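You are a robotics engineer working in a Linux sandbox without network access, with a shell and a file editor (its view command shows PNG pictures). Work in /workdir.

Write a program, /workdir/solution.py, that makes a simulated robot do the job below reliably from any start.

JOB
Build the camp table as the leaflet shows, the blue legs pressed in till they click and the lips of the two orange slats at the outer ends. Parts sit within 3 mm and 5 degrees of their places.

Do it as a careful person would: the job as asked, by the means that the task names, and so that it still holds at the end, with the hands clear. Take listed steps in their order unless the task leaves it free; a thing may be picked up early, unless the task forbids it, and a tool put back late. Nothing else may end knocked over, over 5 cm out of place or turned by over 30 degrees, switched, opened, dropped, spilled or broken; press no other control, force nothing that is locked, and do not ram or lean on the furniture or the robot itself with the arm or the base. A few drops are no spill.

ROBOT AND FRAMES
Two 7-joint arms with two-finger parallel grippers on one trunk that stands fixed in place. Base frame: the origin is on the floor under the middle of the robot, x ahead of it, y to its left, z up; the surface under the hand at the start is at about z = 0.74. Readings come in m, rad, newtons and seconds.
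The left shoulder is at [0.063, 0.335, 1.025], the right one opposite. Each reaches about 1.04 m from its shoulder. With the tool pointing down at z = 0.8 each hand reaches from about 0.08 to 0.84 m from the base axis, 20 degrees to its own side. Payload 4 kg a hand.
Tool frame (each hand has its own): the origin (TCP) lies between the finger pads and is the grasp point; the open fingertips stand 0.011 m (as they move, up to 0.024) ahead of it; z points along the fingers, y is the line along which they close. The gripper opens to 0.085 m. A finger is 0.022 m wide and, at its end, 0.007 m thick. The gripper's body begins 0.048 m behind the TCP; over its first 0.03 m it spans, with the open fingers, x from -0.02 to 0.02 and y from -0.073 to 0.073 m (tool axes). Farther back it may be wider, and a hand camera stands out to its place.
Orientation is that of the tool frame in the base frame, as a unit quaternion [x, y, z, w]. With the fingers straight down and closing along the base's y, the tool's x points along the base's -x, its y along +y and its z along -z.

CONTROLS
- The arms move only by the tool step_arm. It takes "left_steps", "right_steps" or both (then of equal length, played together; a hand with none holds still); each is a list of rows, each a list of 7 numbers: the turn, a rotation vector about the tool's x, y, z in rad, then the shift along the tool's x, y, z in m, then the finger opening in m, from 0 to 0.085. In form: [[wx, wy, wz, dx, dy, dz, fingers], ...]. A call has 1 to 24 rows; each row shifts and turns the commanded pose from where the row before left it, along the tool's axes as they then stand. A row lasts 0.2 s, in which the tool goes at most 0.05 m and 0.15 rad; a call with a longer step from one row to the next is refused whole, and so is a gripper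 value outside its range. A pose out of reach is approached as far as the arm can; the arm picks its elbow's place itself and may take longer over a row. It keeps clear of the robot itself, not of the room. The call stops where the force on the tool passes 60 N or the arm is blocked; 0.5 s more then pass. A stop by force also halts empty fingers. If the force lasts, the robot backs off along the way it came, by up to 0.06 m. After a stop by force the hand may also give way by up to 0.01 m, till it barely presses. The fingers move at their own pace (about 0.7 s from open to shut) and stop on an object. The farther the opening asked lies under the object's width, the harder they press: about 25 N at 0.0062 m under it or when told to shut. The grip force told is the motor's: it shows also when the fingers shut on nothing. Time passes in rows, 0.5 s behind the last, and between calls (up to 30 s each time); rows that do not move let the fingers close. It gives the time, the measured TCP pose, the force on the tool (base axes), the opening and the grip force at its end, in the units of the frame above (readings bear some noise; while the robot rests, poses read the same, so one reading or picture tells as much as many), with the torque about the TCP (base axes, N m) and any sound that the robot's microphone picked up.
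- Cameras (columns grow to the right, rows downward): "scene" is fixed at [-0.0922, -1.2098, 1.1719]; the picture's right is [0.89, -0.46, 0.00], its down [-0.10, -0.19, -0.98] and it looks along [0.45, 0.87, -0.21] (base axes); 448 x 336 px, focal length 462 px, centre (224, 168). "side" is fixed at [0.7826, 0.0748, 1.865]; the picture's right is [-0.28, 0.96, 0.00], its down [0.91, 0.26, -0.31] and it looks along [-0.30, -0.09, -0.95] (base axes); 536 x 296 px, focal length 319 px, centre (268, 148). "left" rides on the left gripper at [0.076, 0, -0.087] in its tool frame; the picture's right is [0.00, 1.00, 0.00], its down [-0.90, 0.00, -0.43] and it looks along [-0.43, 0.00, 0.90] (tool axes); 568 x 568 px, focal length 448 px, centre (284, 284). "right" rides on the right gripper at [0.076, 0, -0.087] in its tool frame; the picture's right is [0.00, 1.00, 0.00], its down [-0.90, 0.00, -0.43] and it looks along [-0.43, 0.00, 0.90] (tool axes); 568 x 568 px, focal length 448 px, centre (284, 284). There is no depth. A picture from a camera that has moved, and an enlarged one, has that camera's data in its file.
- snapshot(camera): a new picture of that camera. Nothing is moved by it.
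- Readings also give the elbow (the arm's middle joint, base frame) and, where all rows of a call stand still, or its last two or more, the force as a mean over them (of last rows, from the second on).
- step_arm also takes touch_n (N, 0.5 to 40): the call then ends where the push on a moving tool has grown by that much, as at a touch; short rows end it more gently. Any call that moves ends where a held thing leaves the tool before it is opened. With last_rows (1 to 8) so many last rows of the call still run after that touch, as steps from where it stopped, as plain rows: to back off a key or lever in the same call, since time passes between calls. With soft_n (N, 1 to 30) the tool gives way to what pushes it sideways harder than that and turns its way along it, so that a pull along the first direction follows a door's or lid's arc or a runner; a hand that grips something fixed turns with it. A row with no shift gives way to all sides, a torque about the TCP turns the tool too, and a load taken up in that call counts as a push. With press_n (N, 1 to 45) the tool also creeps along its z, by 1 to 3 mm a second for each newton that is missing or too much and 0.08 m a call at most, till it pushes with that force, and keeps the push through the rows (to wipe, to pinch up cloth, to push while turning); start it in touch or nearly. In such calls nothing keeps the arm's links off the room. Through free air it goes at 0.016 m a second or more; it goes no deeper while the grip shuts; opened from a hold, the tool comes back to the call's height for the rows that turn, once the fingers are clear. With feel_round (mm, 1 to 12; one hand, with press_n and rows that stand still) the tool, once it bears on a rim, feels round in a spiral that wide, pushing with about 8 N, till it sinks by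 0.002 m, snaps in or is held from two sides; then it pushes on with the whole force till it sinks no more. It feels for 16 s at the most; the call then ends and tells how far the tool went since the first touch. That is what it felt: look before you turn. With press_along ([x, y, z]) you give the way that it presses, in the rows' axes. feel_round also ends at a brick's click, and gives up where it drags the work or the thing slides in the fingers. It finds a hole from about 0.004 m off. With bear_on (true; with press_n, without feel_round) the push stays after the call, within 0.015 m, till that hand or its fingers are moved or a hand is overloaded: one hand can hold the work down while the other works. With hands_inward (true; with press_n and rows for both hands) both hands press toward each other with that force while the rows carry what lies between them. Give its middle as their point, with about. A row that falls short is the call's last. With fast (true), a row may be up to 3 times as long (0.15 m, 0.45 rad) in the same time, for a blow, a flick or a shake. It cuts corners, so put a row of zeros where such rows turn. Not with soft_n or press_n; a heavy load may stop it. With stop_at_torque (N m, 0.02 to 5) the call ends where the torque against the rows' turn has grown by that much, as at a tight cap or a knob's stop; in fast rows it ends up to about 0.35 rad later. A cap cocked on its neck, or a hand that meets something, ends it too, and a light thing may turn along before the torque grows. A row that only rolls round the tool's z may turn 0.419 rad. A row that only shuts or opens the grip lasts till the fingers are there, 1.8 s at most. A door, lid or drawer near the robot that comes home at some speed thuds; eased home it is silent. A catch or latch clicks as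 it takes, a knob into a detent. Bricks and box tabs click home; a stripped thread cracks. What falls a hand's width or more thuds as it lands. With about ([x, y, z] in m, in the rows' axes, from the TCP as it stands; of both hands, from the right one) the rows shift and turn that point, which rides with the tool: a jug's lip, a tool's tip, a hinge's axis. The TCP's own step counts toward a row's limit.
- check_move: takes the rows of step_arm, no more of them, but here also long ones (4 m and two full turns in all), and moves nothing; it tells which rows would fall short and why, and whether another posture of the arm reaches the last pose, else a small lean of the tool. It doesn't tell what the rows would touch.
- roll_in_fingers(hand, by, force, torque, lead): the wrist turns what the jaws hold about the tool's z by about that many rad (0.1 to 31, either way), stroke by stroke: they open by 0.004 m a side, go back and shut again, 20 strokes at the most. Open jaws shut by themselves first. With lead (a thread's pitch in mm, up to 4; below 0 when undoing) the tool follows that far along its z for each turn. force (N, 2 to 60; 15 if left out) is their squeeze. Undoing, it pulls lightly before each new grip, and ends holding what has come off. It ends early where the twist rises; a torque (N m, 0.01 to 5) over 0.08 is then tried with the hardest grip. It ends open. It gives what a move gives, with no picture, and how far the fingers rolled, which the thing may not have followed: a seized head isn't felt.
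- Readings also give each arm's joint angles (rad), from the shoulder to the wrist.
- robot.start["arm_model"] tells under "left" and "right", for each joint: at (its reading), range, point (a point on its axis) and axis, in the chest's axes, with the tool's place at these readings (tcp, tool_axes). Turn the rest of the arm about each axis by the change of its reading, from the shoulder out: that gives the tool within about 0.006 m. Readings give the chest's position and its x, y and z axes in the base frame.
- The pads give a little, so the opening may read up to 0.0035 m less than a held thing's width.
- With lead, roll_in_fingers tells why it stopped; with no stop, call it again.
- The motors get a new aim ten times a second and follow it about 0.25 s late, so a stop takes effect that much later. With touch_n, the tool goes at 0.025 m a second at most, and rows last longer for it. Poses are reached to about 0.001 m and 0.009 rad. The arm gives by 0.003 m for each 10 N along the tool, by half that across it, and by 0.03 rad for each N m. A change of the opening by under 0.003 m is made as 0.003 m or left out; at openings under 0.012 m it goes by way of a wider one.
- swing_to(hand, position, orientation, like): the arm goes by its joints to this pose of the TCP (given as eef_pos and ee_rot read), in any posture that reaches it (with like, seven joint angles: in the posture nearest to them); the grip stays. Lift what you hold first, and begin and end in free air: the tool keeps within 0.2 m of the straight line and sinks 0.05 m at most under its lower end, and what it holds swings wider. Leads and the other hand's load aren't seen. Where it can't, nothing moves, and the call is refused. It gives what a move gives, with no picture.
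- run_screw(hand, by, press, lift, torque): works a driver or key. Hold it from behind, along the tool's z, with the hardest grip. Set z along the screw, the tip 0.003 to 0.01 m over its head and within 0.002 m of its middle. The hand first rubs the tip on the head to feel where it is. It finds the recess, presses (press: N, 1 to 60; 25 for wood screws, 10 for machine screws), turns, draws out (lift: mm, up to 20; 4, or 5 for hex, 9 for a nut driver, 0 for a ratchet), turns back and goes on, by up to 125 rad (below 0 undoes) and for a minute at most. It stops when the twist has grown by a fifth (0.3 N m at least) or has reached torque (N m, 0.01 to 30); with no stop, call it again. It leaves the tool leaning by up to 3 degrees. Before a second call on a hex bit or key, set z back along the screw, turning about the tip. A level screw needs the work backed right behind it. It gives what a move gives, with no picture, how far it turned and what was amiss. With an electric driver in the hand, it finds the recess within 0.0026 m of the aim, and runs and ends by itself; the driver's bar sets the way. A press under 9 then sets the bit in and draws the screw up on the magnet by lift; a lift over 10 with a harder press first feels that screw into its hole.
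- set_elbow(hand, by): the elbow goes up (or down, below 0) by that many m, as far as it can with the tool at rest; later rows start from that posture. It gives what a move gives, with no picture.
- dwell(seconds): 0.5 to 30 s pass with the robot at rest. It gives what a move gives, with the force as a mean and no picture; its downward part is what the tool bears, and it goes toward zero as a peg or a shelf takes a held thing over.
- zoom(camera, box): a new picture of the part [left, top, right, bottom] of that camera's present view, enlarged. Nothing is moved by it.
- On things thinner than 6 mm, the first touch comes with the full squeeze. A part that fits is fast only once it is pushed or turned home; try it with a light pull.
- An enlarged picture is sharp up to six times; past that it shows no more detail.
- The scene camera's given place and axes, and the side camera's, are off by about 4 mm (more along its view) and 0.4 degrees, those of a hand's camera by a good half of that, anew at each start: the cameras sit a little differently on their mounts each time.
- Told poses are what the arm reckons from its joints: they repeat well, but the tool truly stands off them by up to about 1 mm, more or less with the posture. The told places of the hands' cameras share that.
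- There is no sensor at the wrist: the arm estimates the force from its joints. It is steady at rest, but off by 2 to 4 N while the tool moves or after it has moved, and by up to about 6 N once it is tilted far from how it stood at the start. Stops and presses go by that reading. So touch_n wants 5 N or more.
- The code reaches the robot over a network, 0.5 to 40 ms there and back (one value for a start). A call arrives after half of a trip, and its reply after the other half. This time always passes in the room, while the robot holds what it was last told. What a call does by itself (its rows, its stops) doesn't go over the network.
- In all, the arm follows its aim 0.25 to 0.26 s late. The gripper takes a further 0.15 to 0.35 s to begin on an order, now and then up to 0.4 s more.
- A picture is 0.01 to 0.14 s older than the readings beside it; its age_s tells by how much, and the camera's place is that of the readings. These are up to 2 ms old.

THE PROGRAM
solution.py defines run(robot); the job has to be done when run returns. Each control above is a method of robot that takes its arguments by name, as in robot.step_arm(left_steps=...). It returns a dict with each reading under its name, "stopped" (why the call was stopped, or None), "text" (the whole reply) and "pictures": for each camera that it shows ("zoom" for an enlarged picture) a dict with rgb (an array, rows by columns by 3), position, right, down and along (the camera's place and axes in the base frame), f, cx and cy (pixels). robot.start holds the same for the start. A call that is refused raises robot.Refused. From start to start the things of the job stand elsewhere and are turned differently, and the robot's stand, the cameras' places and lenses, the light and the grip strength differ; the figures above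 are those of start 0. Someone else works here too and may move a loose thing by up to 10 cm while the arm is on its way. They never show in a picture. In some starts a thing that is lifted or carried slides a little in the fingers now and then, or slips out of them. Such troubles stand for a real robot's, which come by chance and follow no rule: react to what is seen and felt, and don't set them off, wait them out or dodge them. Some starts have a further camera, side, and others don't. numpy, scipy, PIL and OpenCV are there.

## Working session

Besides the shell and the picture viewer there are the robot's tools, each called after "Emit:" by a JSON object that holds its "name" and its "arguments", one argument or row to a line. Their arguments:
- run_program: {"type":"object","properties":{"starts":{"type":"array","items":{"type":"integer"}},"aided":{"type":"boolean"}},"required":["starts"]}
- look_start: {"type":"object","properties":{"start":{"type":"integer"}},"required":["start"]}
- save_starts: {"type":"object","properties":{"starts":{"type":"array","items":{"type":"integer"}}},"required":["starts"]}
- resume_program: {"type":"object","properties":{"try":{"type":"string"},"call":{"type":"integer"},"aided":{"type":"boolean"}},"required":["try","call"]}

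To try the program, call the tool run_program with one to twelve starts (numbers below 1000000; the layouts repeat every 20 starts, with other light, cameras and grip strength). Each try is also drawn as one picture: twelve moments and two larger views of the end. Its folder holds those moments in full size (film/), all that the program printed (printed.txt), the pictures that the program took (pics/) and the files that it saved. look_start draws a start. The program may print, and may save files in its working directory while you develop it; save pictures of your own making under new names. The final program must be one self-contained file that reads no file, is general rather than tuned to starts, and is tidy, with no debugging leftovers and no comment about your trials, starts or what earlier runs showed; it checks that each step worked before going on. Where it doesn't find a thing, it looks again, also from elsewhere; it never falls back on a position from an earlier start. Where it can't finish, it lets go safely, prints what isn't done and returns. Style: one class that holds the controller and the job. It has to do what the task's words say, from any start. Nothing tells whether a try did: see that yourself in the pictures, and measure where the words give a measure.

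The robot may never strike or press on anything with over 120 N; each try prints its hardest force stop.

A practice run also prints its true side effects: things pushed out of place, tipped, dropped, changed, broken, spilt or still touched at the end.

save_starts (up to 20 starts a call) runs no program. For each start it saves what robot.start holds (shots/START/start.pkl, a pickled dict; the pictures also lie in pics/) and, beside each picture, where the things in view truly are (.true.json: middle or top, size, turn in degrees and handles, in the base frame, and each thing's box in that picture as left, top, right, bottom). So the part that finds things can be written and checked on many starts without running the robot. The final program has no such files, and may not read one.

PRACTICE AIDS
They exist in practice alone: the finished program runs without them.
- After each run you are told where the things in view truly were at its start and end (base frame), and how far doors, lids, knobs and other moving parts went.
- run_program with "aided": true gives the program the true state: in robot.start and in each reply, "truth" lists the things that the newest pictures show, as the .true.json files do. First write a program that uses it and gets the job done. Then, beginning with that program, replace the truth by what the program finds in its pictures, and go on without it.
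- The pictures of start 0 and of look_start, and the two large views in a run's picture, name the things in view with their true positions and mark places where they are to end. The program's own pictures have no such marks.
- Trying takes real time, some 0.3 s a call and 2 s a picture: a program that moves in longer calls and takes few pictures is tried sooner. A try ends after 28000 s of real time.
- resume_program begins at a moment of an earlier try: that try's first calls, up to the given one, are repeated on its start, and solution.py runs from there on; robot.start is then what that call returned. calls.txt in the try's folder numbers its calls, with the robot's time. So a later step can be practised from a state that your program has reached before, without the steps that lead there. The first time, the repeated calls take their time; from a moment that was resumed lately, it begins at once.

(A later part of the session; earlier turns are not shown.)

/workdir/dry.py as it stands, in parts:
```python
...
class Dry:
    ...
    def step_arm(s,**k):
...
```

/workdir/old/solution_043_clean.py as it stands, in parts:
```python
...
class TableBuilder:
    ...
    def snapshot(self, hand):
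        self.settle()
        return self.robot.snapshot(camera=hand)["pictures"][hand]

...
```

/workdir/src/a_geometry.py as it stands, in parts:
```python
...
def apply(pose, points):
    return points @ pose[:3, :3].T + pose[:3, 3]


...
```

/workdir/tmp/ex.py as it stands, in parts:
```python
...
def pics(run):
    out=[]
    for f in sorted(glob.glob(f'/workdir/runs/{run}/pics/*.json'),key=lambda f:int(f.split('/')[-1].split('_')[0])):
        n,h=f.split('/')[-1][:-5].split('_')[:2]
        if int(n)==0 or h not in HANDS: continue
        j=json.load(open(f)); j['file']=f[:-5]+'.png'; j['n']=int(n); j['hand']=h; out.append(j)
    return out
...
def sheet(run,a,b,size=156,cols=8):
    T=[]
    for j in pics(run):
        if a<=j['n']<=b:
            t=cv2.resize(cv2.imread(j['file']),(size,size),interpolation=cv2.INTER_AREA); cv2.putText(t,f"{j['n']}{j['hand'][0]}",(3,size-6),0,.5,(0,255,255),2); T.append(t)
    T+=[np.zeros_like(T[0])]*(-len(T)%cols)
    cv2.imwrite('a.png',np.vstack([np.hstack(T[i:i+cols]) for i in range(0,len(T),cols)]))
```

```bash
cd /workdir && ls runs/043_start286/pics | wc -l && ls runs/043_start286/pics | grep png | sed -n '60,110p' | tr '\n' ' '; cat tmp/ex.py; cat src/d6_job.py
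```

```text
520
264_left.png 267_left.png 271_left.png 274_left.png 278_left.png 281_left.png 291_left.png 297_left.png 312_right.png 315_right.png 323_right.png 328_right.png 331_right.png 342_right.png 345_right.png 354_right.png 358_right.png 361_right.png 364_right.png 378_right.png 381_right.png 384_right.png 387_right.png 390_right.png 393_right.png 396_right.png 399_right.png 403_right.png 407_right.png 410_right.png 413_right.png 416_right.png 420_left.png 423_left.png 426_left.png 430_left.png 433_left.png 437_right.png 440_right.png 444_right.png 447_right.png 451_left.png 454_left.png 458_left.png 461_left.png 465_left.png 468_left.png 471_left.png 474_left.png 477_left.png 482_left.png import sys,glob,json,numpy as np,cv2
sys.path.insert(0,'/workdir')
exec(''.join(open(f).read() for f in sorted(glob.glob('/workdir/src/*.py'))))
def pics(run):
    out=[]
    for f in sorted(glob.glob(f'/workdir/runs/{run}/pics/*.json'),key=lambda f:int(f.split('/')[-1].split('_')[0])):
        n,h=f.split('/')[-1][:-5].split('_')[:2]
        if int(n)==0 or h not in HANDS: continue
        j=json.load(open(f)); j['file']=f[:-5]+'.png'; j['n']=int(n); j['hand']=h; out.append(j)
    return out
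def load(j):
    j['rgb']=cv2.imread(j['file'])[...,::-1].copy(); return j
NOM=shift(0.076,0,-0.087); NOM[:3,:3]=Rotation.from_matrix(np.array([[0,1,0],[-.903,0,-.43],[-.43,0,.903]]).T).as_matrix()
def builder():
    st={'chest position':[0,0,1.025]}
    for h in HANDS: st.update({h+'_eef_pos':[.5,0,1],h+'_ee_rot':[0,1,0,0],h+'_opening':.085})
    return TableBuilder(SimpleNamespace(start=st))
def survey(run,n=10):
    b=builder(); P=[load(j) for j in pics(run)[:n]]; V=[]
    for h in HANDS[::-1]:
        p=[j for j in P[:10] if j['hand']==h]
        b.calibrate(h,p,[camera_pose(j)@inverse(NOM) for j in p])
    return b,P,[b.view_from(j['hand'],j) for j in P]
def sheet(run,a,b,size=156,cols=8):
    T=[]
    for j in pics(run):
        if a<=j['n']<=b:
            t=cv2.resize(cv2.imread(j['file']),(size,size),interpolation=cv2.INTER_AREA); cv2.putText(t,f"{j['n']}{j['hand'][0]}",(3,size-6),0,.5,(0,255,255),2); T.append(t)
    T+=[np.zeros_like(T[0])]*(-len(T)%cols)
    cv2.imwrite('a.png',np.vstack([np.hstack(T[i:i+cols]) for i in range(0,len(T),cols)]))

    # ------------------------------------------------------------ the job

    def stand_on_mat(self, hand, tool):
        """Lowers the held part onto the mat and lets it settle flat between the fingers."""
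        part = self.held[hand]
        self.move(hand, moved(tool, -0.5 * MM * UP), 0.005, touch_n=8)
        self.set_fingers(hand, part.width + 0.004)
        self.set_fingers(hand, 0)
        self.move(hand, moved(self.aim[hand], -0.7 * MM * UP))
        part.grip = inverse(self.tool(hand)) @ level(part.pose)

    def line_up(self, hand, key, same, offset):
        """Brings the held part to its goal plus the offset, measuring both as it goes."""
        part, sliding = self.held[hand], key[0] == "skid"

        def wanted(lift=0.0):
            return moved(self.goal(key), offset + lift * UP) @ same

        self.travel(hand, within_reach(self.shoulder[hand], wanted(0.025) @ inverse(part.grip)))
        views = [self.look(hand)]
        self.track(views, parents(key))
        self.travel(hand, wanted(0.006) @ inverse(part.grip))
        (self.stand_on_mat if sliding else self.glide)(hand, wanted() @ inverse(part.grip))
        slack = np.array([0.4, 0.4, 1.0] if part.kind == "leg" else [0.8, 0.8, 0.8]) * MM
        for _ in range(4):
            view = self.look(hand, resting=sliding)
            self.track(views + [view], parents(key))
            pose, goal = part.pose, wanted()
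            if sliding:
                pose, goal[2, 3] = level(pose), pose[2, 3]
            error = (goal - pose)[:3, 3]
            if misfit(part.kind, pose, goal)[1] > 0.8 * DEG:
                self.move(hand, goal @ inverse(pose) @ (self.aim[hand] if sliding else view.tool), 0.005)
            elif (np.abs(error) > slack).any():
                lead = (self.aim[hand] - view.tool)[:3, 3] * (1, 1, not sliding)
                self.move(hand, moved(self.aim[hand], error + np.clip(lead, -MM, MM) - lead), 0.005)
            else:
                break

    def feed(self, hand, direction, entry, rest):
        """Slides the lined-up part in; if it catches early on, it is wiggled."""
        def lag():
            return (self.aim[hand] - self.tool(hand))[:3, 3] @ direction

        self.move(hand, moved(self.aim[hand], entry * direction), 0.003)
        side = unit(np.cross(direction, (1, 0, 0.01)))
        for radius in (0.0012, 0.0024):
            if lag() > 0.0025:
                circle = [radius * (np.cos(a) * side + np.sin(a) * np.cross(direction, side))
                          for a in np.arange(9) * np.pi / 4]
                self.play({hand: [moved(self.aim[hand], offset) for offset in circle + [np.zeros(3)]]})
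        if lag() > 0.0025:
            return False
        self.move(hand, moved(self.aim[hand], rest * direction), 0.004)
        return lag() < 0.005

    def insert(self, hand, key, same):
        """Lines the held part up and slides it in, trying anew where it catches."""
        kind, part = key[0], self.held[hand]
        way_off, entry, rest = STROKES.get(kind, STROKES["slat"])
        for _ in range(3):
            direction = -key[1] * self.slots[SPINE].pose[:3, 0] if kind == "skid" else -UP
            self.line_up(hand, key, same, -way_off * direction)
            start, end = self.aim[hand], moved(part.pose, (entry + rest) * direction)
            if self.feed(hand, direction, entry, rest):
                if kind in ("skid", "leg"):
                    return
                self.look(hand)
                offset, angle = misfit(kind, part.pose, end)
                if angle < 1.6 * DEG and offset[2] < 0.0025 + 0.25 * rest:
                    return
            self.move(hand, start, 0.006)
        raise Setback(f"the {kind} does not go in")

    def bring(self, key):
        """Fetches a part and fits it; tells the hand and the part."""
        kind = key[0]
        hand, same = self.fetch(kind, moved(self.goal(key), 0.008 * (kind in SLATS) * UP))
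        part = self.held[hand]
        if kind == "spine":
            self.set_down(hand, self.site @ same)
            return hand, part
        self.insert(hand, key, same)
        clicked = kind == "leg" and self.bear_down(hand, 30, until_click=True)
        if kind == "rail":
            self.bear_down(hand, 10)
        if kind not in SLATS:
            self.relax(hand, self.goal(key)[:3, 1 if kind == "skid" else 2])
        if kind != "skid":
            part.pose = self.goal(key) @ same
        if clicked:
            self.seat(part, key)
        self.let_go(hand)
        return hand, part

    def upright_at(self, hand, place):
        """The handiest tool pose at a place, as upright and as little turned as can be, and its cost."""
        return min(((strain(self.shoulder[hand], tool) + abs(more) / 90 + abs(lean) / 10, tool)
                    for more in range(-180, 180, 30) for lean in (0, -12, 12, 24)
                    for tool in [pointing_down(place, heading(self.aim[hand]) + more * DEG, lean * DEG)]),
                   key=first)

    def press_home(self, hand, part, key):
        """Presses on the part's middle with the shut fingertips; a leg till it clicks."""
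        top = 0.006 if part.kind in SLATS else part.shape.corners[:, 2].max()
        tool = self.upright_at(hand, part.pose[:3, 3] + (top + fingertip(0)) * UP)[1]
        self.poke(hand, tool, 0.015)
        if part.kind != "leg":
            self.bear_down(hand, 10)
        elif self.bear_down(hand, 38, until_click=True):
            self.seat(part, key)
        self.relax(hand, UP)
        self.glide(hand, moved(self.aim[hand], 0.03 * UP))

    def confirm(self, hand, part, key):
        """Looks whether the part that was just let go sits in its place."""
        self.opening[hand] = 0.06
        views = []
        for back in (0.03, 0.08):
            pose = within_reach(self.shoulder[hand], self.aim[hand] @ shift(z=-back))
            if strain(self.shoulder[hand], pose) == np.inf:
                pose = self.upright_at(hand, part.pose[:3, 3] + (0.06 + back) * UP)[1]
            self.travel(hand, pose)
            views.append(self.look(hand))
        self.track(views, [SPINE, *SKIDS] if key[0] == "skid" else parents(key))
        seen = self.locate([part], views, (1.5, 1.5, 1.5, 1, 1, 1), (4, 4, 6, 3, 3, 2))
        if part.kind == "skid":
            self.turn_right_side_up(part, views)
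        if not (seen and self.sits(part, key)):
            raise Setback(f"the {part.kind} does not sit in its place")
        self.seat(part, key)

    def inspect(self):
        """Measures the frame from four sides with an empty hand."""
        views = self.look_round(self.slots[SPINE].pose)
        self.track(views, [SPINE, *SKIDS])
        return views

    def skids_out(self):
        """How far the worst socket stands off its place on the spine."""
        sockets = np.outer((-1, 1), (SOCKET_AT, 0, 0))
        return max((np.abs((apply(inverse(self.goal(key)) @ self.slots[key].pose, sockets))[:, 1]).max()
                    for key in filter(self.slots.get, SKIDS)), default=0)

    def square_up(self):
        """Pushes the skids against the spine's shoulders, with a shut hand at each end."""
        spine = self.slots[SPINE].pose
        centred = spine @ shift((inverse(spine) @ self.site)[0, 3])
        starts = {}
        for hand, side in zip(HANDS, (1, -1)):
            skid = self.slots["skid", side]
            end = (inverse(centred) @ (skid.pose if skid else spine @ shift(side * SKID_AT)))[0, 3]
            starts[hand] = end + side * 0.032

        def behind_hub(along, lift=0.0):
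            place = apply(centred, np.array([along, 0, fingertip(0) - 0.007 + lift]))
            return pointing_down(place, heading(centred) - np.pi / 2)

        for hand in sorted(HANDS, key=lambda h: h != self.busy):
            if not self.poke(hand, behind_hub(starts[hand]), 0.03):
                raise Setback("there is no room behind a skid")
        ends = {hand: np.sign(start) * 0.1255 for hand, start in starts.items()}
        self.play({hand: [behind_hub(x) for x in np.linspace(starts[hand], ends[hand], 12)] for hand in HANDS})
        self.play({hand: [behind_hub(ends[hand] * more) for more in (1.03, 1.06, 1.09)] for hand in HANDS})
        self.slots[SPINE].pose = centred
        for key in self.skid_with_legs(1) + self.skid_with_legs(-1):
            self.slots[key].pose = self.goal(key)
        for hand in HANDS:
            self.glide(hand, behind_hub(ends[hand] * 1.09, 0.13))
        views = self.inspect()
        if any(self.has_left(key, views) for key in filter(self.slots.get, SKIDS)):
            raise Setback("a skid has come off the spine")

    def prepare(self, kind):
        """Clears the site, and squares the frame up as far as the next part needs it."""
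        if kind == "spine":
            self.choose_site()
        for _ in range(8):
            for part in [p for p in self.loose(*self.KIT) if p.kind != kind and self.in_the_way(p)][:1]:
                self.shift_aside(part)
        if kind == "rail":
            self.inspect()
        play = {"skid": 0.010, "leg": 0.003, "rail": 0.0015}.get(kind, np.inf)
        if not any(map(self.slots.get, RAILS)) and self.skids_out() > play:
            self.square_up()

    def fill(self, key):
        """One step of the leaflet: fetches a part, fits it, and checks it unless it has clicked."""
        if not self.loaded_hand():
            self.prepare(key[0])
        hand, part = self.bring(key)
        if part.kind in (*SLATS, "leg") and not self.slots[key]:
            self.press_home(hand, part, key)
        if not self.slots[key]:
            self.confirm(hand, part, key)

    def finish_started(self):
        """Presses home and checks any loose part that is already in its place."""
        for key in self.ready_slots():
            for part in self.loose(key[0]):
                if self.slots[key] or not self.sits(part, key, 2, 0.018):
                    continue
                if not part.pressed:
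                    hand = min(HANDS, key=lambda h: self.upright_at(h, part.pose[:3, 3] + 0.05 * UP)[0])
                    part.pressed = True
                    self.make_way_for(hand)
                    self.press_home(hand, part, key)
                    if not self.slots[key]:
                        self.confirm(hand, part, key)
                elif self.sits(part, key, 1.2):
                    self.seat(part, key)

    def work(self, setbacks):
        """Builds on from whatever state the scene is in, and checks the result."""
        if setbacks:
            self.withdraw()
        if self.site is None:
            self.explore()
        elif setbacks > 1 or not self.loaded_hand():
            self.empty_hands()
            self.review(thorough=setbacks > 2)
            self.finish_started()
        while self.open_slots():
            self.fill(self.open_slots()[0])
        self.check_built(self.inspect())
        if self.open_slots():
            raise Setback("the finished table is not as it should be")

    def empty_hands(self):
        while hand := self.loaded_hand():
            self.lay_aside(hand)

    def lower_anyhow(self, hand):
        """Lowers the held part, level and over the mat on the hand's own side, till it rests on something."""
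        part = self.held[hand]
        over = self.mat.pose @ shift(-0.02, 0.24 * np.sign(self.shoulder[hand][1]), 0.16)
        tools = [over @ turn("z", quarters * np.pi / 2) @ lying_as_held(part) @ inverse(part.grip)
                 for quarters in range(4)]
        cost, tool = min(((self.strain_at(hand, tool), tool) for tool in tools), key=first)
        if cost < np.inf:
            self.succeeds(lambda: self.travel(hand, tool))
        if self.held[hand]:
            below = moved(self.aim[hand], (self.table - self.aim[hand][2, 3]) * UP)
            self.succeeds(lambda: self.move(hand, below, 0.02, touch_n=8))
        if self.held[hand]:
            self.let_go(hand)

    def give_up(self):
        """Leaves nothing in the hands."""
        self.succeeds(self.withdraw)
        self.succeeds(self.empty_hands)
        while hand := self.loaded_hand():
            self.succeeds(lambda: self.lower_anyhow(hand))

    def succeeds(self, action):
        try:
            action()
            return True
        except (Setback, self.robot.Refused) as trouble:
            print("setback:", trouble)
            return False

    def build(self):
        setbacks, fewest_open = 0, len(self.slots)
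        while not (done := self.succeeds(lambda: self.work(setbacks))) and setbacks < self.PATIENCE:
            setbacks = 1 if len(self.open_slots()) < fewest_open else setbacks + 1
            fewest_open = min(fewest_open, len(self.open_slots()))
        if not done:
            self.give_up()
        for hand in HANDS:
            self.succeeds(lambda: self.park(hand))
        left = ", ".join(dict.fromkeys(kind for kind, _ in self.open_slots()))
        print("the table is built" if done else f"not done: {left or 'the last check'}")


def run(robot):
    TableBuilder(robot).build()
```

```bash
cd /workdir && cat src/d1_moving.py; sed -n '230,300p' runs/043_start286/calls.txt | tr '\n' ';'
```

```text
class Setback(Exception):
    """Something is not as expected, so the scene has to be looked over again."""


class TableBuilder:
    """The controller of both arms, and the job."""

    KIT = {"orange": 2, "bamboo": 5, "leg": 4, "rail": 2, "spine": 1, "skid": 2}
    AREA = (0.15, 1.05, -0.72, 0.72)
    LOOKOUTS = [(0.38, -0.24), (0.64, -0.24), (0.64, -0.48), (0.50, -0.40), (0.38, -0.48),
                (0.38, 0.24), (0.38, 0.0), (0.64, 0.0), (0.64, 0.24), (0.51, 0.46)]
    FURTHER_LOOKOUTS = [(0.50, -0.12), (0.74, -0.36), (0.44, -0.32), (0.50, -0.60),
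                        (0.50, 0.12), (0.74, 0.12), (0.72, 0.40), (0.36, 0.48)]
    PATIENCE = 7     # setbacks in a row before it gives up

    def __init__(self, robot):
        self.robot = robot
        self.reading = robot.start
        chest = np.array(robot.start["chest position"])
        self.shoulder = {"left": chest + (0.063, 0.335, 0), "right": chest + (0.063, -0.335, 0)}
        self.aim = {hand: self.tool(hand) for hand in HANDS}
        self.opening = dict.fromkeys(HANDS, 0.085)
        self.held = dict.fromkeys(HANDS)
        self.busy = "left"
        self.told_mount, self.mount, self.cast = {}, {}, {}
        self.table, self.mat, self.site = 0.74, None, None
        self.parts, self.fixtures, self.decoys = [], [], []
        self.slots = dict.fromkeys(
            [SPINE, *SKIDS] + [("leg", (side, end)) for side in (1, -1) for end in (1, -1)] + RAILS
            + [("bamboo", peg) for peg in (0, 1, 2, -1, -2)] + [("orange", 3), ("orange", -3)])

    # ------------------------------------------------------------ moving

    def tool(self, hand):
        pose = shift(*self.reading[hand + "_eef_pos"])
        pose[:3, :3] = Rotation.from_quat(self.reading[hand + "_ee_rot"]).as_matrix()
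        return pose

    def force(self, hand):
        return np.array(self.reading[hand + "_contact_force"])

    def is_at(self, hand, goal):
        return distance(self.tool(hand), goal) < 0.003 and angle_between(self.tool(hand), goal) < 0.025

    def play(self, paths, **guard):
        """Leads the hands along equally long lists of poses; tells if nothing stopped them."""
        self.busy = next(iter(paths))
        for start in range(0, len(paths[self.busy]), 24):
            rows, aims = {hand + "_steps": [] for hand in paths}, dict(self.aim)
            for hand, path in paths.items():
                for pose in path[start:start + 24]:
                    step, aims[hand] = inverse(aims[hand]) @ pose, pose
                    row = np.r_[Rotation.from_matrix(step[:3, :3]).as_rotvec(), step[:3, 3], self.opening[hand]]
                    rows[hand + "_steps"].append(row.tolist())
            self.reading = self.robot.step_arm(**rows, **guard)
            stopped = self.reading["stopped"]
            cut_short = stopped or "out of reach" in self.reading["text"]
            self.aim = {h: self.tool(h) if cut_short and h in paths else aims[h] for h in HANDS}
            if "left the tool" in str(stopped):
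                self.settle(1.0)
            self.check_holds()
            if cut_short:
                return not stopped
        return True

    def settle(self, seconds=0.5):
        self.reading = self.robot.dwell(seconds=seconds)
        self.check_holds()

    def check_holds(self):
        """Keeps the held parts' poses up to date, and notices when one has slipped."""
        for hand, part in self.held.items():
            if not part:
                continue
            part.pose, opening = self.tool(hand) @ part.grip, self.reading[hand + "_opening"]
            if part.kind == "leg" and PIN_WIDTH - 0.002 < opening < part.width - 0.0025:
                pinched = apply(inverse(part.grip), 0.018 * UP)[2]
                part.width, part.grip = PIN_WIDTH, part.grip @ shift(z=pinched - PIN_AT)
                raise Setback("the leg has slid down to its pin")
            if opening < part.width - 0.005:
                self.held = {h: None if p is part else p for h, p in self.held.items()}
                self.opening[hand] = part.width + 0.01
                self.forget(part)
                raise Setback(f"the {part.kind} left the {hand} hand")

    def move(self, hand, goal, step=0.045, **guard):
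        return self.play({hand: between(self.shoulder[hand], self.aim[hand], goal, step)}, **guard)

    def follow(self, hand, path):
        """A move through free air, which has to arrive."""
        goal = path[-1]
        for _ in range(3):
            if not self.play({hand: path}):
                break
            if not self.is_at(hand, goal):
                self.settle()
            if self.is_at(hand, goal):
                return
            if np.linalg.norm(self.force(hand)) > 12:
                break
            self.aim[hand] = self.tool(hand)
            path = between(self.shoulder[hand], self.aim[hand], goal, 0.02)
        raise Setback(f"the {hand} hand did not get through")

    def glide(self, hand, goal, step=0.045):
        self.follow(hand, between(self.shoulder[hand], self.aim[hand], goal, step))

    def back_off(self, hand, length, step=0.045):
        """Draws the hand back along its fingers."""
        self.glide(hand, within_reach(self.shoulder[hand], self.aim[hand] @ shift(z=-length)), step)

    def set_fingers(self, hand, opening):
        self.opening[hand] = float(np.clip(opening, 0, 0.085))
        self.play({hand: [self.aim[hand]]})

    def poke(self, hand, tool, drop):
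        """Brings the shut fingers that far over a pose and feels down to it; tells if they got there."""
        self.set_fingers(hand, 0.0)
        self.travel(hand, moved(tool, drop * UP))
        self.move(hand, tool, drop / 3, touch_n=8)
        return distance(self.tool(hand), tool) < 0.004

    def relax(self, hand, direction):
        """Takes back the part of the command that only presses along the direction."""
        lag = (self.tool(hand) - self.aim[hand])[:3, 3] @ direction
        self.move(hand, moved(self.aim[hand], lag * direction), 0.01)

    def bear_down(self, hand, newtons, until_click=False):
        """Presses straight down in small steps; tells if a click was heard."""
        clicked = self.heard_click()
        for _ in range(16):
            missing = newtons - self.force(hand)[2]
            if missing < 1.5 or (clicked and until_click):
                break
            moving = self.move(hand, moved(self.aim[hand], -np.clip(missing / 2, 2, 4) * MM * UP))
            clicked |= self.heard_click()
            if not moving:
                break
        return clicked

    def heard_click(self):
        return any(word in str(self.reading.get("heard")) for word in ("snap", "click"))

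    def swing(self, hand, goal):
        """Goes by the joints to a pose in free air, ending elbow up; tells if that could be done."""
        side = np.sign(self.shoulder[hand][1])
        bearing = np.arctan2(*(wrist(goal) - self.shoulder[hand])[1::-1])
        like = [-side * bearing, 0.3, 0, 1.5, 0, 1.3, -side * wrap(heading(goal) - bearing)]
        try:
            self.reading = self.robot.swing_to(
                hand=hand, position=goal[:3, 3].tolist(), like=np.array(like).tolist(),
                orientation=Rotation.from_matrix(goal[:3, :3]).as_quat().tolist())
        except self.robot.Refused:
            return False
        self.aim[hand] = goal if self.is_at(hand, goal) else self.tool(hand)
        self.check_holds()
        return True

    def mend_posture(self, hand):
        """Undoes the shoulder's drift toward its stop, and the elbow's drift to the side."""
        shoulder, joints = self.shoulder[hand], self.reading[hand + "_joint angles"]
        if abs(joints[0]) > 2.4 or abs(joints[2]) > (2.2 if self.held[hand] else 1.4):
            rise = max(0.0, self.table + 0.33 - self.aim[hand][2, 3])
            self.move(hand, within_reach(shoulder, moved(self.aim[hand], rise * UP)))
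            if self.aim[hand][2, 3] > self.table + 0.28:
                self.swing(hand, self.aim[hand])
        out = unit(wrist(self.tool(hand)) - shoulder)
        elbow = self.reading[hand + "_elbow"] - shoulder
        if unit(elbow - (elbow @ out) * out) @ unit(UP - out[2] * out) < np.cos(35 * DEG):
            with suppress(self.robot.Refused):
                self.reading = self.robot.set_elbow(hand=hand, by=0.3)
            if not self.is_at(hand, self.aim[hand]):
                self.aim[hand] = self.tool(hand)
            self.check_holds()

    def unwind(self, hand):
        """Swings the arm into the posture that all other moves start from."""
        for x, z in ((0.42, 1.10), (0.48, 1.05), (0.38, 1.15)):
            if self.swing(hand, pointing_down((x, self.shoulder[hand][1], z), 0)):
                return

    # ------------------------------------------------------------ room to move

    def width_mm(self, hand):
        return int(round(self.reading[hand + "_opening"] / MM))

    def obstacles(self, hand):
        """Everything the hand has to keep clear of."""
        other = HANDS[hand == "left"]
        things = [part for part in self.parts if part is not self.held[hand]]
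        return things + self.fixtures + [body(hand_shape(self.width_mm(other)), self.aim[other])]

    def hand_points(self, hand):
        """The hand and its load, in the tool's frame."""
        part = self.held[hand]
        if part:
            return np.vstack([hand_shape(self.width_mm(hand)).skin, apply(part.grip, part.shape.skin)])
        return hand_shape(max(self.width_mm(hand), round(self.opening[hand] / MM))).skin

    def route(self, hand, goal):
        """Poses over the hand and over the goal, as low as leaves a clear way between them."""
        shoulder, start = self.shoulder[hand], self.aim[hand]
        points, things = self.hand_points(hand), self.obstacles(hand)
        near = min(clearance(apply(pose, points), things, 0.008) for pose in (start, goal)) - 0.001
        wide = min(0.018, near + 0.2 * np.hypot(*(goal - start)[:2, 3]) + 0.03 * angle_between(start, goal))
        routes = []
        heights = np.arange(min(start[2, 3], goal[2, 3], 1.12), 1.13, 0.02)
        for height, back in itertools.product(heights, (0, 0.08)):
            vias = [within_reach(shoulder, moved(pose, (-np.clip(x - 0.6, 0, back), 0, max(0, height - z))))
                    for pose in (start, goal) for x, _, z in [pose[:3, 3]]]
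            across = between(shoulder, *vias, 0.02, 0.1)
            upright = between(shoulder, start, vias[0], 0.02) + between(shoulder, vias[1], goal, 0.02)
            margin = min(clearance(apply(pose, points), things) - need
                         for poses, need in ((across, wide), (upright, near)) for pose in poses)
            if margin >= 0:
                return vias
            routes.append((margin, vias))
        return max(routes, key=first)[1]

    def travel(self, hand, goal):
        """Takes the hand to a pose in free air, over whatever stands in between."""
        self.mend_posture(hand)
        shoulder, (raised, above) = self.shoulder[hand], self.route(hand, goal)
        path = between(shoulder, raised, above, 0.04)
        if distance(self.aim[hand], raised) > MM:
            path = between(shoulder, self.aim[hand], raised, 0.04) + [raised] + path
        self.follow(hand, path)
        if distance(above, goal) > 0:
            self.glide(hand, goal, 0.03)

    def park(self, hand):
        side = np.sign(self.shoulder[hand][1])
        rest = pointing_down((0.36, side * 0.52, 1.02), side * 0.3)
        if distance(self.aim[hand], rest) > 0.02:
            self.travel(hand, rest)
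            self.mend_posture(hand)

    def make_way_for(self, hand):
        self.park(HANDS[hand == "left"])

    def withdraw(self):
        """Raises both hands off whatever they touch."""
        for hand in sorted(HANDS, key=lambda h: h == self.busy):
            self.aim[hand] = self.tool(hand)
            if self.aim[hand][2, 3] < self.table + 0.26:
                self.set_fingers(hand, self.opening[hand])
                self.move(hand, within_reach(self.shoulder[hand], moved(self.aim[hand], 0.04 * UP)), 0.015)
230 352.8 s snapshot;231 354.8 s step_arm;232 355.8 s dwell;233 355.8 s snapshot;234 357.6 s set_elbow;235 360.5 s step_arm;236 361.5 s dwell;237 361.5 s snapshot;238 364.7 s step_arm;239 365.8 s dwell;240 365.8 s snapshot;241 395.5 s step_arm;242 396.5 s dwell;243 396.5 s snapshot;244 398.2 s step_arm;245 399.2 s dwell;246 399.2 s snapshot;247 400.1 s step_arm;248 403.2 s step_arm;249 404.5 s step_arm;250 405.7 s step_arm;251 407.3 s step_arm;252 409.2 s set_elbow;253 413.2 s step_arm;254 414.2 s dwell;255 414.2 s snapshot;256 417.5 s set_elbow;257 418.2 s step_arm;258 418.9 s step_arm;259 419.9 s dwell;260 419.9 s snapshot;261 421.8 s step_arm;262 423.1 s step_arm;263 423.9 s step_arm;264 424.6 s step_arm;265 425.2 s step_arm;266 426.1 s step_arm;267 427.2 s step_arm;268 428.4 s step_arm;269 430.7 s step_arm;270 439.5 s swing_to;271 442.7 s step_arm;272 446.0 s step_arm;273 447.0 s dwell;274 447.0 s snapshot;275 448.2 s step_arm;276 449.2 s dwell;277 449.2 s snapshot;278 450.0 s step_arm;279 453.2 s step_arm;280 454.5 s step_arm;281 455.6 s step_arm;282 459.4 s step_arm;283 460.1 s step_arm;284 461.2 s dwell;285 461.2 s snapshot;286 463.1 s step_arm;287 463.8 s step_arm;288 464.8 s dwell;289 464.8 s snapshot;290 466.2 s step_arm;291 467.2 s dwell;292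 467.2 s snapshot;293 469.4 s step_arm;294 470.7 s step_arm;295 471.4 s step_arm;296 472.1 s step_arm;297 472.8 s step_arm;298 473.7 s step_arm;299 474.8 s step_arm;300 476.1 s step_arm;
```

```bash
cd /workdir/tmp && python -c "
from ex import *
sheet('043_start286',225,345,size=200,cols=6)
for j in pics('043_start286'):
    if 225<=j['n']<=345: print(j['n'],j['hand'],np.round(j['position'],3))
"; ls ../runs/043_start286/pics | head -12
```

```text
227 right [ 0.41 -0.48  1.21]
232 left [0.412 0.239 1.211]
235 left [ 4.110e-01 -1.000e-03  1.212e+00]
238 left [ 6.720e-01 -1.000e-03  1.211e+00]
241 left [0.672 0.24  1.212]
245 left [0.542 0.459 1.211]
250 right [ 0.531 -0.12   1.21 ]
253 right [ 0.771 -0.36   1.211]
256 right [ 0.472 -0.32   1.209]
259 right [ 0.532 -0.6    1.21 ]
264 left [0.532 0.121 1.211]
267 left [0.772 0.122 1.211]
271 left [0.752 0.398 1.212]
274 left [0.394 0.48  1.212]
278 left [ 0.525 -0.27   1.063]
281 left [ 0.538 -0.296  1.005]
291 left [0.634 0.228 0.981]
297 left [0.634 0.228 0.957]
312 right [ 0.72  -0.29   1.051]
315 right [ 0.722 -0.287  0.986]
323 right [0.501 0.275 0.956]
328 right [0.498 0.277 0.929]
331 right [0.499 0.276 0.93 ]
342 right [ 0.667 -0.288  1.05 ]
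345 right [ 0.667 -0.29   0.986]
000_left.json
000_left.png
000_right.json
000_right.png
000_scene.json
000_scene.png
000_side.json
000_side.png
008_right.json
008_right.png
012_right.json
012_right.png
```

```bash
cd /workdir/tmp && python -c "
from ex import *
sheet('043_start286',130,240,size=200,cols=6)
for j in pics('043_start286'):
    if 130<=j['n']<=240: print(j['n'],j['hand'],np.round(j['position'],3), j.get('clock'), j.get('time'))
print(pics('043_start286')[3].keys())
"; sed -n '150,230p' ../runs/043_start286/calls.txt | tr '\n' ';'
```

```text
134 right [ 0.382 -0.034  0.82 ] None None
143 right [ 0.377 -0.029  0.786] None None
146 right [ 0.379 -0.028  0.786] None None
149 right [ 0.379 -0.028  0.786] None None
152 right [ 0.379 -0.028  0.786] None None
162 right [0.47  0.039 0.943] None None
167 right [0.471 0.038 1.022] None None
172 left [ 0.469 -0.272  1.065] None None
175 left [ 0.484 -0.297  1.004] None None
188 right [ 0.429 -0.261  1.121] None None
192 right [ 0.569 -0.26   1.121] None None
195 right [ 0.569 -0.1    1.121] None None
198 right [ 0.429 -0.1    1.121] None None
201 right [0.457 0.028 1.121] None None
204 right [0.597 0.028 1.121] None None
208 right [0.596 0.187 1.12 ] None None
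211 right [0.457 0.188 1.121] None None
215 right [ 0.41  -0.239  1.21 ] None None
218 right [ 0.67  -0.239  1.211] None None
221 right [ 0.671 -0.479  1.21 ] None None
224 right [ 0.531 -0.4    1.21 ] None None
227 right [ 0.41 -0.48  1.21] None None
232 left [0.412 0.239 1.211] None None
235 left [ 4.110e-01 -1.000e-03  1.212e+00] None None
238 left [ 6.720e-01 -1.000e-03  1.211e+00] None None
dict_keys(['position', 'right', 'down', 'along', 'f', 'cx', 'cy', 'age_s', 'file', 'n', 'hand'])
150 230.3 s step_arm;151 233.4 s step_arm;152 235.5 s step_arm;153 236.6 s step_arm;154 238.4 s step_arm;155 239.9 s dwell;156 241.2 s step_arm;157 242.3 s step_arm;158 246.6 s step_arm;159 249.3 s step_arm;160 250.3 s dwell;161 250.3 s snapshot;162 251.6 s step_arm;163 252.7 s dwell;164 252.7 s snapshot;165 254.2 s step_arm;166 255.2 s dwell;167 255.2 s snapshot;168 256.6 s step_arm;169 257.6 s dwell;170 257.7 s snapshot;171 259.1 s step_arm;172 260.1 s dwell;173 260.1 s snapshot;174 261.4 s step_arm;175 262.4 s dwell;176 262.4 s snapshot;177 264.0 s step_arm;178 265.0 s dwell;179 265.0 s snapshot;180 267.0 s step_arm;181 268.0 s dwell;182 268.0 s snapshot;183 279.0 s step_arm;184 280.0 s dwell;185 280.0 s snapshot;186 282.7 s step_arm;187 283.7 s dwell;188 283.7 s snapshot;189 286.4 s step_arm;190 287.4 s dwell;191 287.4 s snapshot;192 289.6 s step_arm;193 290.6 s dwell;194 290.6 s snapshot;195 292.1 s step_arm;196 293.1 s dwell;197 293.1 s snapshot;198 295.1 s step_arm;199 297.5 s step_arm;200 298.5 s dwell;201 298.5 s snapshot;202 300.6 s step_arm;203 301.6 s dwell;204 301.6 s snapshot;205 303.6 s step_arm;206 304.6 s dwell;207 304.6 s snapshot;208 306.7 s step_arm;209 307.7 s dwell;210 307.7 s snapshot;211 309.6 s step_arm;212 310.6 s dwell;213 310.6 s snapshot;214 329.1 s step_arm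;215 332.6 s step_arm;216 333.7 s dwell;217 333.7 s snapshot;218 336.8 s step_arm;219 337.8 s dwell;220 337.8 s snapshot;221 340.6 s step_arm;222 341.6 s dwell;223 341.6 s snapshot;224 344.5 s step_arm;225 345.5 s dwell;226 345.5 s snapshot;227 348.3 s step_arm;228 351.8 s step_arm;229 352.8 s dwell;230 352.8 s snapshot;
```

```bash
cd /workdir/tmp && sed -n '135,162p' ../runs/043_start286/calls.txt | tr '\n' ';'; python -c "
from ex import *
sheet('043_start286',160,212,size=300,cols=4)
"
```

```text
135 204.9 s step_arm;136 208.1 s step_arm;137 209.1 s dwell;138 209.1 s snapshot;139 211.3 s set_elbow;140 212.9 s step_arm;141 213.9 s dwell;142 213.9 s snapshot;143 221.1 s step_arm;144 226.4 s step_arm;145 227.4 s dwell;146 227.4 s snapshot;147 228.4 s step_arm;148 229.4 s dwell;149 229.4 s snapshot;150 230.3 s step_arm;151 233.4 s step_arm;152 235.5 s step_arm;153 236.6 s step_arm;154 238.4 s step_arm;155 239.9 s dwell;156 241.2 s step_arm;157 242.3 s step_arm;158 246.6 s step_arm;159 249.3 s step_arm;160 250.3 s dwell;161 250.3 s snapshot;162 251.6 s step_arm;
```

View /workdir/tmp/a.png

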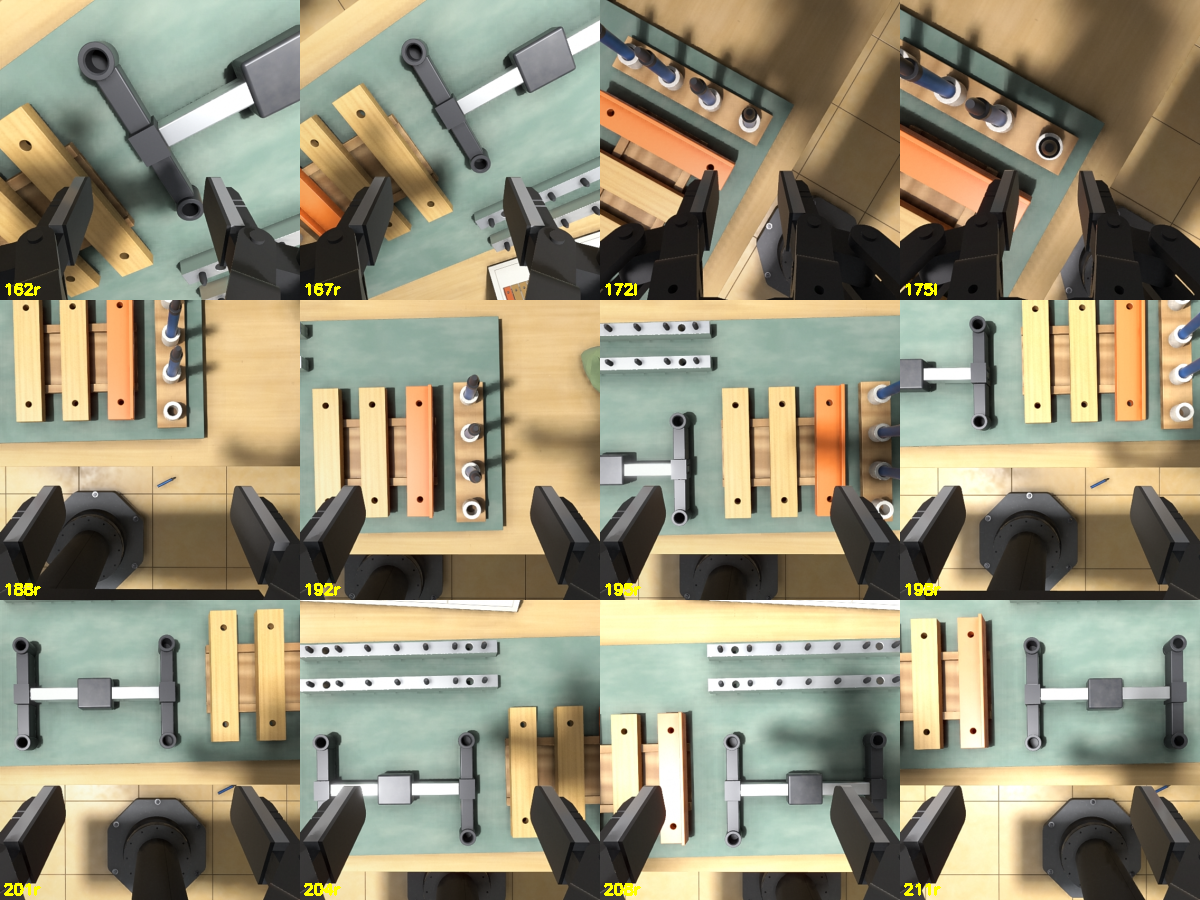

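```bash
cd /workdir && cp solution.py old/solution_043_clean.py && cat > solution.py <<'EOF'
def run(robot):
    print(robot.start["text"])
    for cam in ("scene", "left"):
        robot.snapshot(camera=cam)
EOF
echo ok
```

```text
ok
```

Emit:
{"name": "resume_program", "arguments": {
  "try": "043_start286",
  "call": 154
}}

```text
start 286: the program ran to its end; ended at 238 s after 2 calls; force stops 0; side effects: table leg on the floor; picture: runs/044_start286/film.png
truly, at the start (base frame, m): table spine middle [0.528, 0.067, 0.767], turned 32.0 degrees; black table skid middle [0.821, 0.424, 0.76], turned 68.0 degrees; pegged table rail middle [0.693, 0.102, 0.77], turned -89.0 degrees; black table skid middle [0.787, -0.209, 0.763], turned 32.0 degrees; pegged table rail middle [0.743, 0.103, 0.77], turned -89.0 degrees; bamboo slat middle [0.549, 0.504, 0.769], turned -89.0 degrees; bamboo slat middle [0.55, 0.436, 0.769], turned -89.0 degrees; bamboo slat middle [0.552, 0.368, 0.769], turned -89.0 degrees; bamboo slat middle [0.562, -0.082, 0.769], turned -89.0 degrees; bamboo slat middle [0.563, -0.15, 0.769], turned -89.0 degrees; orange edge slat middle [0.553, 0.3, 0.773], turned -89.0 degrees; orange edge slat middle [0.565, -0.218, 0.773], turned -89.0 degrees; blue table leg middle [0.481, -0.293, 0.813], turned -89.0 degrees; blue table leg middle [0.536, -0.292, 0.813], turned -89.0 degrees; blue table leg middle [0.591, -0.291, 0.813], turned -89.0 degrees; blue table leg middle [0.646, -0.289, 0.813], turned -89.0 degrees
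truly, at the end (base frame, m): table spine middle [0.537, 0.106, 0.767], turned 91.0 degrees; black table skid middle [0.536, 0.211, 0.767], turned -89.0 degrees; pegged table rail middle [0.693, 0.102, 0.77], turned -89.0 degrees; black table skid middle [0.538, 0.001, 0.767], turned 91.0 degrees; pegged table rail middle [0.743, 0.103, 0.77], turned -89.0 degrees; bamboo slat middle [0.549, 0.504, 0.769], turned -89.0 degrees; bamboo slat middle [0.55, 0.436, 0.769], turned -89.0 degrees; bamboo slat middle [0.552, 0.368, 0.769], turned -89.0 degrees; bamboo slat middle [0.562, -0.082, 0.769], turned -89.0 degrees; bamboo slat middle [0.563, -0.15, 0.769], turned -89.0 degrees; orange edge slat middle [0.553, 0.3, 0.773], turned -89.0 degrees; orange edge slat middle [0.565, -0.218, 0.773], turned -90.0 degrees; blue table leg middle [0.34, -0.268, 0.546], turned 41.0 degrees; blue table leg middle [0.536, -0.292, 0.813], turned -89.0 degrees; blue table leg middle [0.591, -0.291, 0.813], turned -89.0 degrees; blue table leg middle [0.646, -0.289, 0.813], turned -89.0 degrees
clock: 238.4
left_eef_pos: [0.5084, -0.1798, 0.8755]
left_ee_rot: [0.926, -0.337, 0.154, 0.072]
left_contact_force: [-0.6, -1.2, 0.2]
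left_torque: [0.17, 0.0, 0.09]
left_opening: 0.0
left_finger_force: 31.7
left_joint angles: [0.728, 0.815, -0.255, 1.274, 0.318, 0.747, -0.372]
left_elbow: [0.2921, 0.131, 1.3142]
right_eef_pos: [0.3602, -0.519, 1.0216]
right_ee_rot: [0.989, -0.15, 0.0, -0.002]
right_contact_force: [-0.1, 0.3, -1.2]
right_torque: [-0.08, -0.18, -0.04]
right_opening: 0.06
right_finger_force: 0.2
right_joint angles: [0.023, 0.157, 0.691, 1.801, -0.11, 1.222, 0.4]
right_elbow: [0.13, -0.335, 1.44]
left joints allow a turn about the tool's z of: [3.84, -3.491]
chest position: [-0.0002, -0.0, 1.0249]
chest axes: [[1.0, -0.0001, 0.0001], [0.0001, 1.0, 0.0], [-0.0001, 0.0, 1.0]]
stopped in row 6 (left hand): the held thing left the tool; the commanded pose is now the measured one
```

```bash
cd /workdir && cat src/a_geometry.py | sed -n 1,140p
```

```text
"""Builds the camp table with two arms, guided by the two hand cameras.

Every part is a small 3-D model whose edges are fitted to the pictures. Poses
are 4 x 4 matrices in the base frame; lengths are in metres.
"""
import itertools
from contextlib import suppress
from functools import lru_cache
from types import SimpleNamespace

import cv2
import numpy as np
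from scipy import ndimage
from scipy.spatial import ConvexHull
from scipy.spatial.transform import Rotation

HANDS = ("left", "right")
SLATS = ("bamboo", "orange")
SPINE, SKIDS, RAILS = ("spine", 0), [("skid", 1), ("skid", -1)], [("rail", -1), ("rail", 1)]
UP = np.array([0.0, 0.0, 1.0])
DEG = np.pi / 180
MM = 0.001

# Measures of the kit.
SKID_AT = 0.105          # skid from the spine's middle
SOCKET_AT = 0.070        # socket from the skid's middle
PEG_PITCH = 0.042
PIN_AT = 0.086           # a leg's pin over its foot
PIN_WIDTH = 0.010
LEG_FOOT = -0.008        # a clicked leg's foot over the skid's axis
RAIL_OVER_FOOT = 0.089   # a seated rail's axis over the leg's foot
SLAT_OVER_RAIL = 0.015
MAT_THICKNESS = 0.015
RACK_HEIGHT = 0.008      # a stored slat's underside over the mat
CUP_HEIGHT = 0.010       # a stored leg's foot over the mat

# How far off its place a part is lined up, and the two strokes that bring it in.
STROKES = {"skid": (0.028, 0.013, 0.017), "leg": (0.026, 0.012, 0.014),
           "rail": (0.023, 0.013, 0.010), "slat": (0.018, 0.0102, 0.0)}
# How far off (mm) and askew (degrees) a part may look while it can only be in its place.
SLACK = {"spine": ((12, 12, 3.5), 6), "skid": ((4, 17, 3.5), 6), "leg": ((5, 5, 4.5), 4),
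         "rail": ((5, 5, 3.5), 2.5), "slat": ((5, 5, 3.5), 3)}


# ---------------------------------------------------------------- poses

def first(items):
    return items[0]


def shift(x=0.0, y=0.0, z=0.0):
    pose = np.eye(4)
    pose[:3, 3] = x, y, z
    return pose


def turn(axis, angle):
    pose = np.eye(4)
    pose[:3, :3] = Rotation.from_euler(axis, angle).as_matrix()
    return pose


def nudge(delta):
    """The pose of a shift and a rotation vector."""
    pose = shift(*delta[:3])
    pose[:3, :3] = Rotation.from_rotvec(delta[3:]).as_matrix()
    return pose


def inverse(pose):
    return np.linalg.inv(pose)


def apply(pose, points):
    return points @ pose[:3, :3].T + pose[:3, 3]


def moved(pose, offset):
    return shift(*offset) @ pose


def unit(vectors):
    return vectors / (np.linalg.norm(vectors, axis=-1, keepdims=True) + 1e-12)


def wrap(angle, period=2 * np.pi):
    return (angle + period / 2) % period - period / 2


def heading(pose):
    return np.arctan2(pose[1, 0], pose[0, 0])


def distance(a, b):
    return np.linalg.norm(a[:3, 3] - b[:3, 3])


def angle_between(a, b):
    return Rotation.from_matrix(a[:3, :3].T @ b[:3, :3]).magnitude()


def level(pose):
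    """The upright frame with the same place and heading."""
    return shift(*pose[:3, 3]) @ turn("z", heading(pose))


def pointing_down(place, yaw, lean=0.0):
    """A tool pose with its camera toward yaw, the fingers leaning that way."""
    return shift(*place) @ turn("z", yaw) @ turn("y", -lean) @ turn("x", np.pi)


# ---------------------------------------------------------------- shapes

def block(x, y, z, paint="plain"):
    """A box, from its (low, high) ranges or half sizes."""
    spans = [np.sort(s) if np.ndim(s) else (-s, s) for s in (x, y, z)]
    corners = np.array(list(itertools.product(*spans))) * MM
    edges = [(a, b) for a, b in itertools.combinations(corners, 2) if np.sum(a != b) == 1]
    return SimpleNamespace(corners=corners, edges=edges, rings=[], cones=[], paint=paint)


def post(x, z, radii, paint="plain"):
    """An upright cylinder or cone."""
    rings = [np.array([x, height, radius]) * MM for height, radius in zip(z, radii)]
    corners = np.vstack([ring_points(ring, 12)[0] for ring in rings])
    return SimpleNamespace(corners=corners, edges=[], rings=rings, cones=[rings], paint=paint)


def hull(corners, edges=()):
    corners = np.array(corners, float) * MM
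    return SimpleNamespace(corners=corners, edges=[corners[list(e)] for e in edges],
                           rings=[], cones=[], paint="plain")


def ring_points(ring, count):
    x, z, radius = ring
    a = (np.arange(count) + 0.5) * 2 * np.pi / count
    zero = np.zeros(count)
    return (np.c_[x + radius * np.cos(a), radius * np.sin(a), zero + z],
            np.c_[-np.sin(a), np.cos(a), zero])
```

```bash
cd /workdir && cat > solution.py <<'EOF'
import numpy as np
from scipy.spatial.transform import Rotation as Ro, Slerp
def run(robot):
    r = robot.start
    print(r["text"])
    p0 = np.array(r["left_eef_pos"]); R0 = Ro.from_quat(r["left_ee_rot"])
    p1 = np.array([0.5084, -0.1798, 0.8755]); R1 = Ro.from_quat([0.926, -0.337, 0.154, 0.072])
    robot.snapshot(camera="left"); robot.zoom(camera="scene", box=[200,150,400,300])
    sl = Slerp([0, 1], Ro.concatenate([R0, R1]))
    pts = [(np.r_[p0[:2], p1[2]], R0)] + [(np.r_[p0[:2] + t * (p1 - p0)[:2], p1[2]], sl(t)) for t in np.linspace(0, 1, 7)[1:]]
    p, R = p0, R0
    for q, Q in pts:
        row = [*(R.inv() * Q).as_rotvec(), *R.inv().apply(q - p), 0.0]
        r = robot.step_arm(left_steps=[[float(x) for x in row]])
        p, R = q, Q
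        print(np.round(r["left_eef_pos"], 4), r["left_contact_force"], r["left_opening"], r["left_finger_force"], r["stopped"], r.get("heard"))
        robot.snapshot(camera="left"); robot.zoom(camera="scene", box=[200,150,400,300])
        if r["stopped"]: break
EOF
echo ok
```

```text
ok
```

Emit:
{"name": "resume_program", "arguments": {
  "try": "043_start286",
  "call": 153
}}

```text
start 286: the program ran to its end; ended at 242 s after 23 calls; force stops 0; side effects: table leg is still touched; picture: runs/045_start286/film.png
truly, at the start (base frame, m): table spine middle [0.528, 0.067, 0.767], turned 32.0 degrees; black table skid middle [0.821, 0.424, 0.76], turned 68.0 degrees; pegged table rail middle [0.693, 0.102, 0.77], turned -89.0 degrees; black table skid middle [0.787, -0.209, 0.763], turned 32.0 degrees; pegged table rail middle [0.743, 0.103, 0.77], turned -89.0 degrees; bamboo slat middle [0.549, 0.504, 0.769], turned -89.0 degrees; bamboo slat middle [0.55, 0.436, 0.769], turned -89.0 degrees; bamboo slat middle [0.552, 0.368, 0.769], turned -89.0 degrees; bamboo slat middle [0.562, -0.082, 0.769], turned -89.0 degrees; bamboo slat middle [0.563, -0.15, 0.769], turned -89.0 degrees; orange edge slat middle [0.553, 0.3, 0.773], turned -89.0 degrees; orange edge slat middle [0.565, -0.218, 0.773], turned -89.0 degrees; blue table leg middle [0.481, -0.293, 0.813], turned -89.0 degrees; blue table leg middle [0.536, -0.292, 0.813], turned -89.0 degrees; blue table leg middle [0.591, -0.291, 0.813], turned -89.0 degrees; blue table leg middle [0.646, -0.289, 0.813], turned -89.0 degrees
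truly, at the end (base frame, m): table spine middle [0.537, 0.106, 0.767], turned 91.0 degrees; black table skid middle [0.536, 0.211, 0.767], turned -89.0 degrees; pegged table rail middle [0.693, 0.102, 0.77], turned -89.0 degrees; black table skid middle [0.538, 0.001, 0.767], turned 91.0 degrees; pegged table rail middle [0.743, 0.103, 0.77], turned -89.0 degrees; bamboo slat middle [0.549, 0.504, 0.769], turned -89.0 degrees; bamboo slat middle [0.55, 0.436, 0.769], turned -89.0 degrees; bamboo slat middle [0.552, 0.368, 0.769], turned -89.0 degrees; bamboo slat middle [0.562, -0.082, 0.769], turned -89.0 degrees; bamboo slat middle [0.563, -0.15, 0.769], turned -89.0 degrees; orange edge slat middle [0.553, 0.3, 0.773], turned -89.0 degrees; orange edge slat middle [0.565, -0.218, 0.773], turned -89.0 degrees; blue table leg middle [0.508, -0.179, 0.861], turned -74.0 degrees; blue table leg middle [0.536, -0.292, 0.813], turned -89.0 degrees; blue table leg middle [0.591, -0.291, 0.813], turned -89.0 degrees; blue table leg middle [0.646, -0.289, 0.813], turned -89.0 degrees
clock: 236.6
left_eef_pos: [0.4806, -0.2939, 0.8554]
left_ee_rot: [0.847, -0.49, 0.179, 0.104]
left_contact_force: [-0.4, -2.4, -1.9]
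left_torque: [0.18, -0.05, 0.16]
left_opening: 0.0139
left_finger_force: 39.4
left_joint angles: [0.806, 0.983, -0.365, 1.045, 0.386, 0.75, -0.134]
left_elbow: [0.3061, 0.082, 1.2602]
right_eef_pos: [0.3602, -0.519, 1.0216]
right_ee_rot: [0.989, -0.15, 0.0, -0.002]
right_contact_force: [-0.1, 0.3, -1.1]
right_torque: [-0.1, -0.25, -0.11]
right_opening: 0.06
right_finger_force: 0.2
right_joint angles: [0.024, 0.157, 0.691, 1.803, -0.11, 1.222, 0.4]
right_elbow: [0.13, -0.335, 1.44]
left joints allow a turn about the tool's z of: [3.491, -3.665]
chest position: [-0.0001, -0.0, 1.0249]
chest axes: [[1.0, 0.0, 0.0], [0.0, 1.0, 0.0], [0.0, 0.0, 1.0]]
[ 0.4808 -0.2935  0.875 ] [-0.6, -0.2, -1.5] 0.0139 40.0 None None
[ 0.4853 -0.275   0.8756] [-2.1, -0.6, -1.2] 0.0139 39.8 None None
[ 0.4901 -0.2557  0.8763] [-0.3, -1.6, 0.2] 0.0139 40.0 None None
[ 0.4947 -0.2366  0.8762] [-1.1, -2.4, -0.7] 0.0139 39.9 None None
[ 0.4989 -0.218   0.8759] [-0.2, 0.3, -1.6] 0.0139 40.3 None None
[ 0.5037 -0.1986  0.8755] [1.2, -2.1, -1.6] 0.0139 39.9 None None
[ 0.5087 -0.1797  0.8756] [-0.6, -1.5, 1.1] 0.0139 39.7 None None
```

```bash
cd /workdir && cat src/*.py > solution.py && diff solution.py old/solution_043_clean.py && echo restored
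```

```text
restored
```

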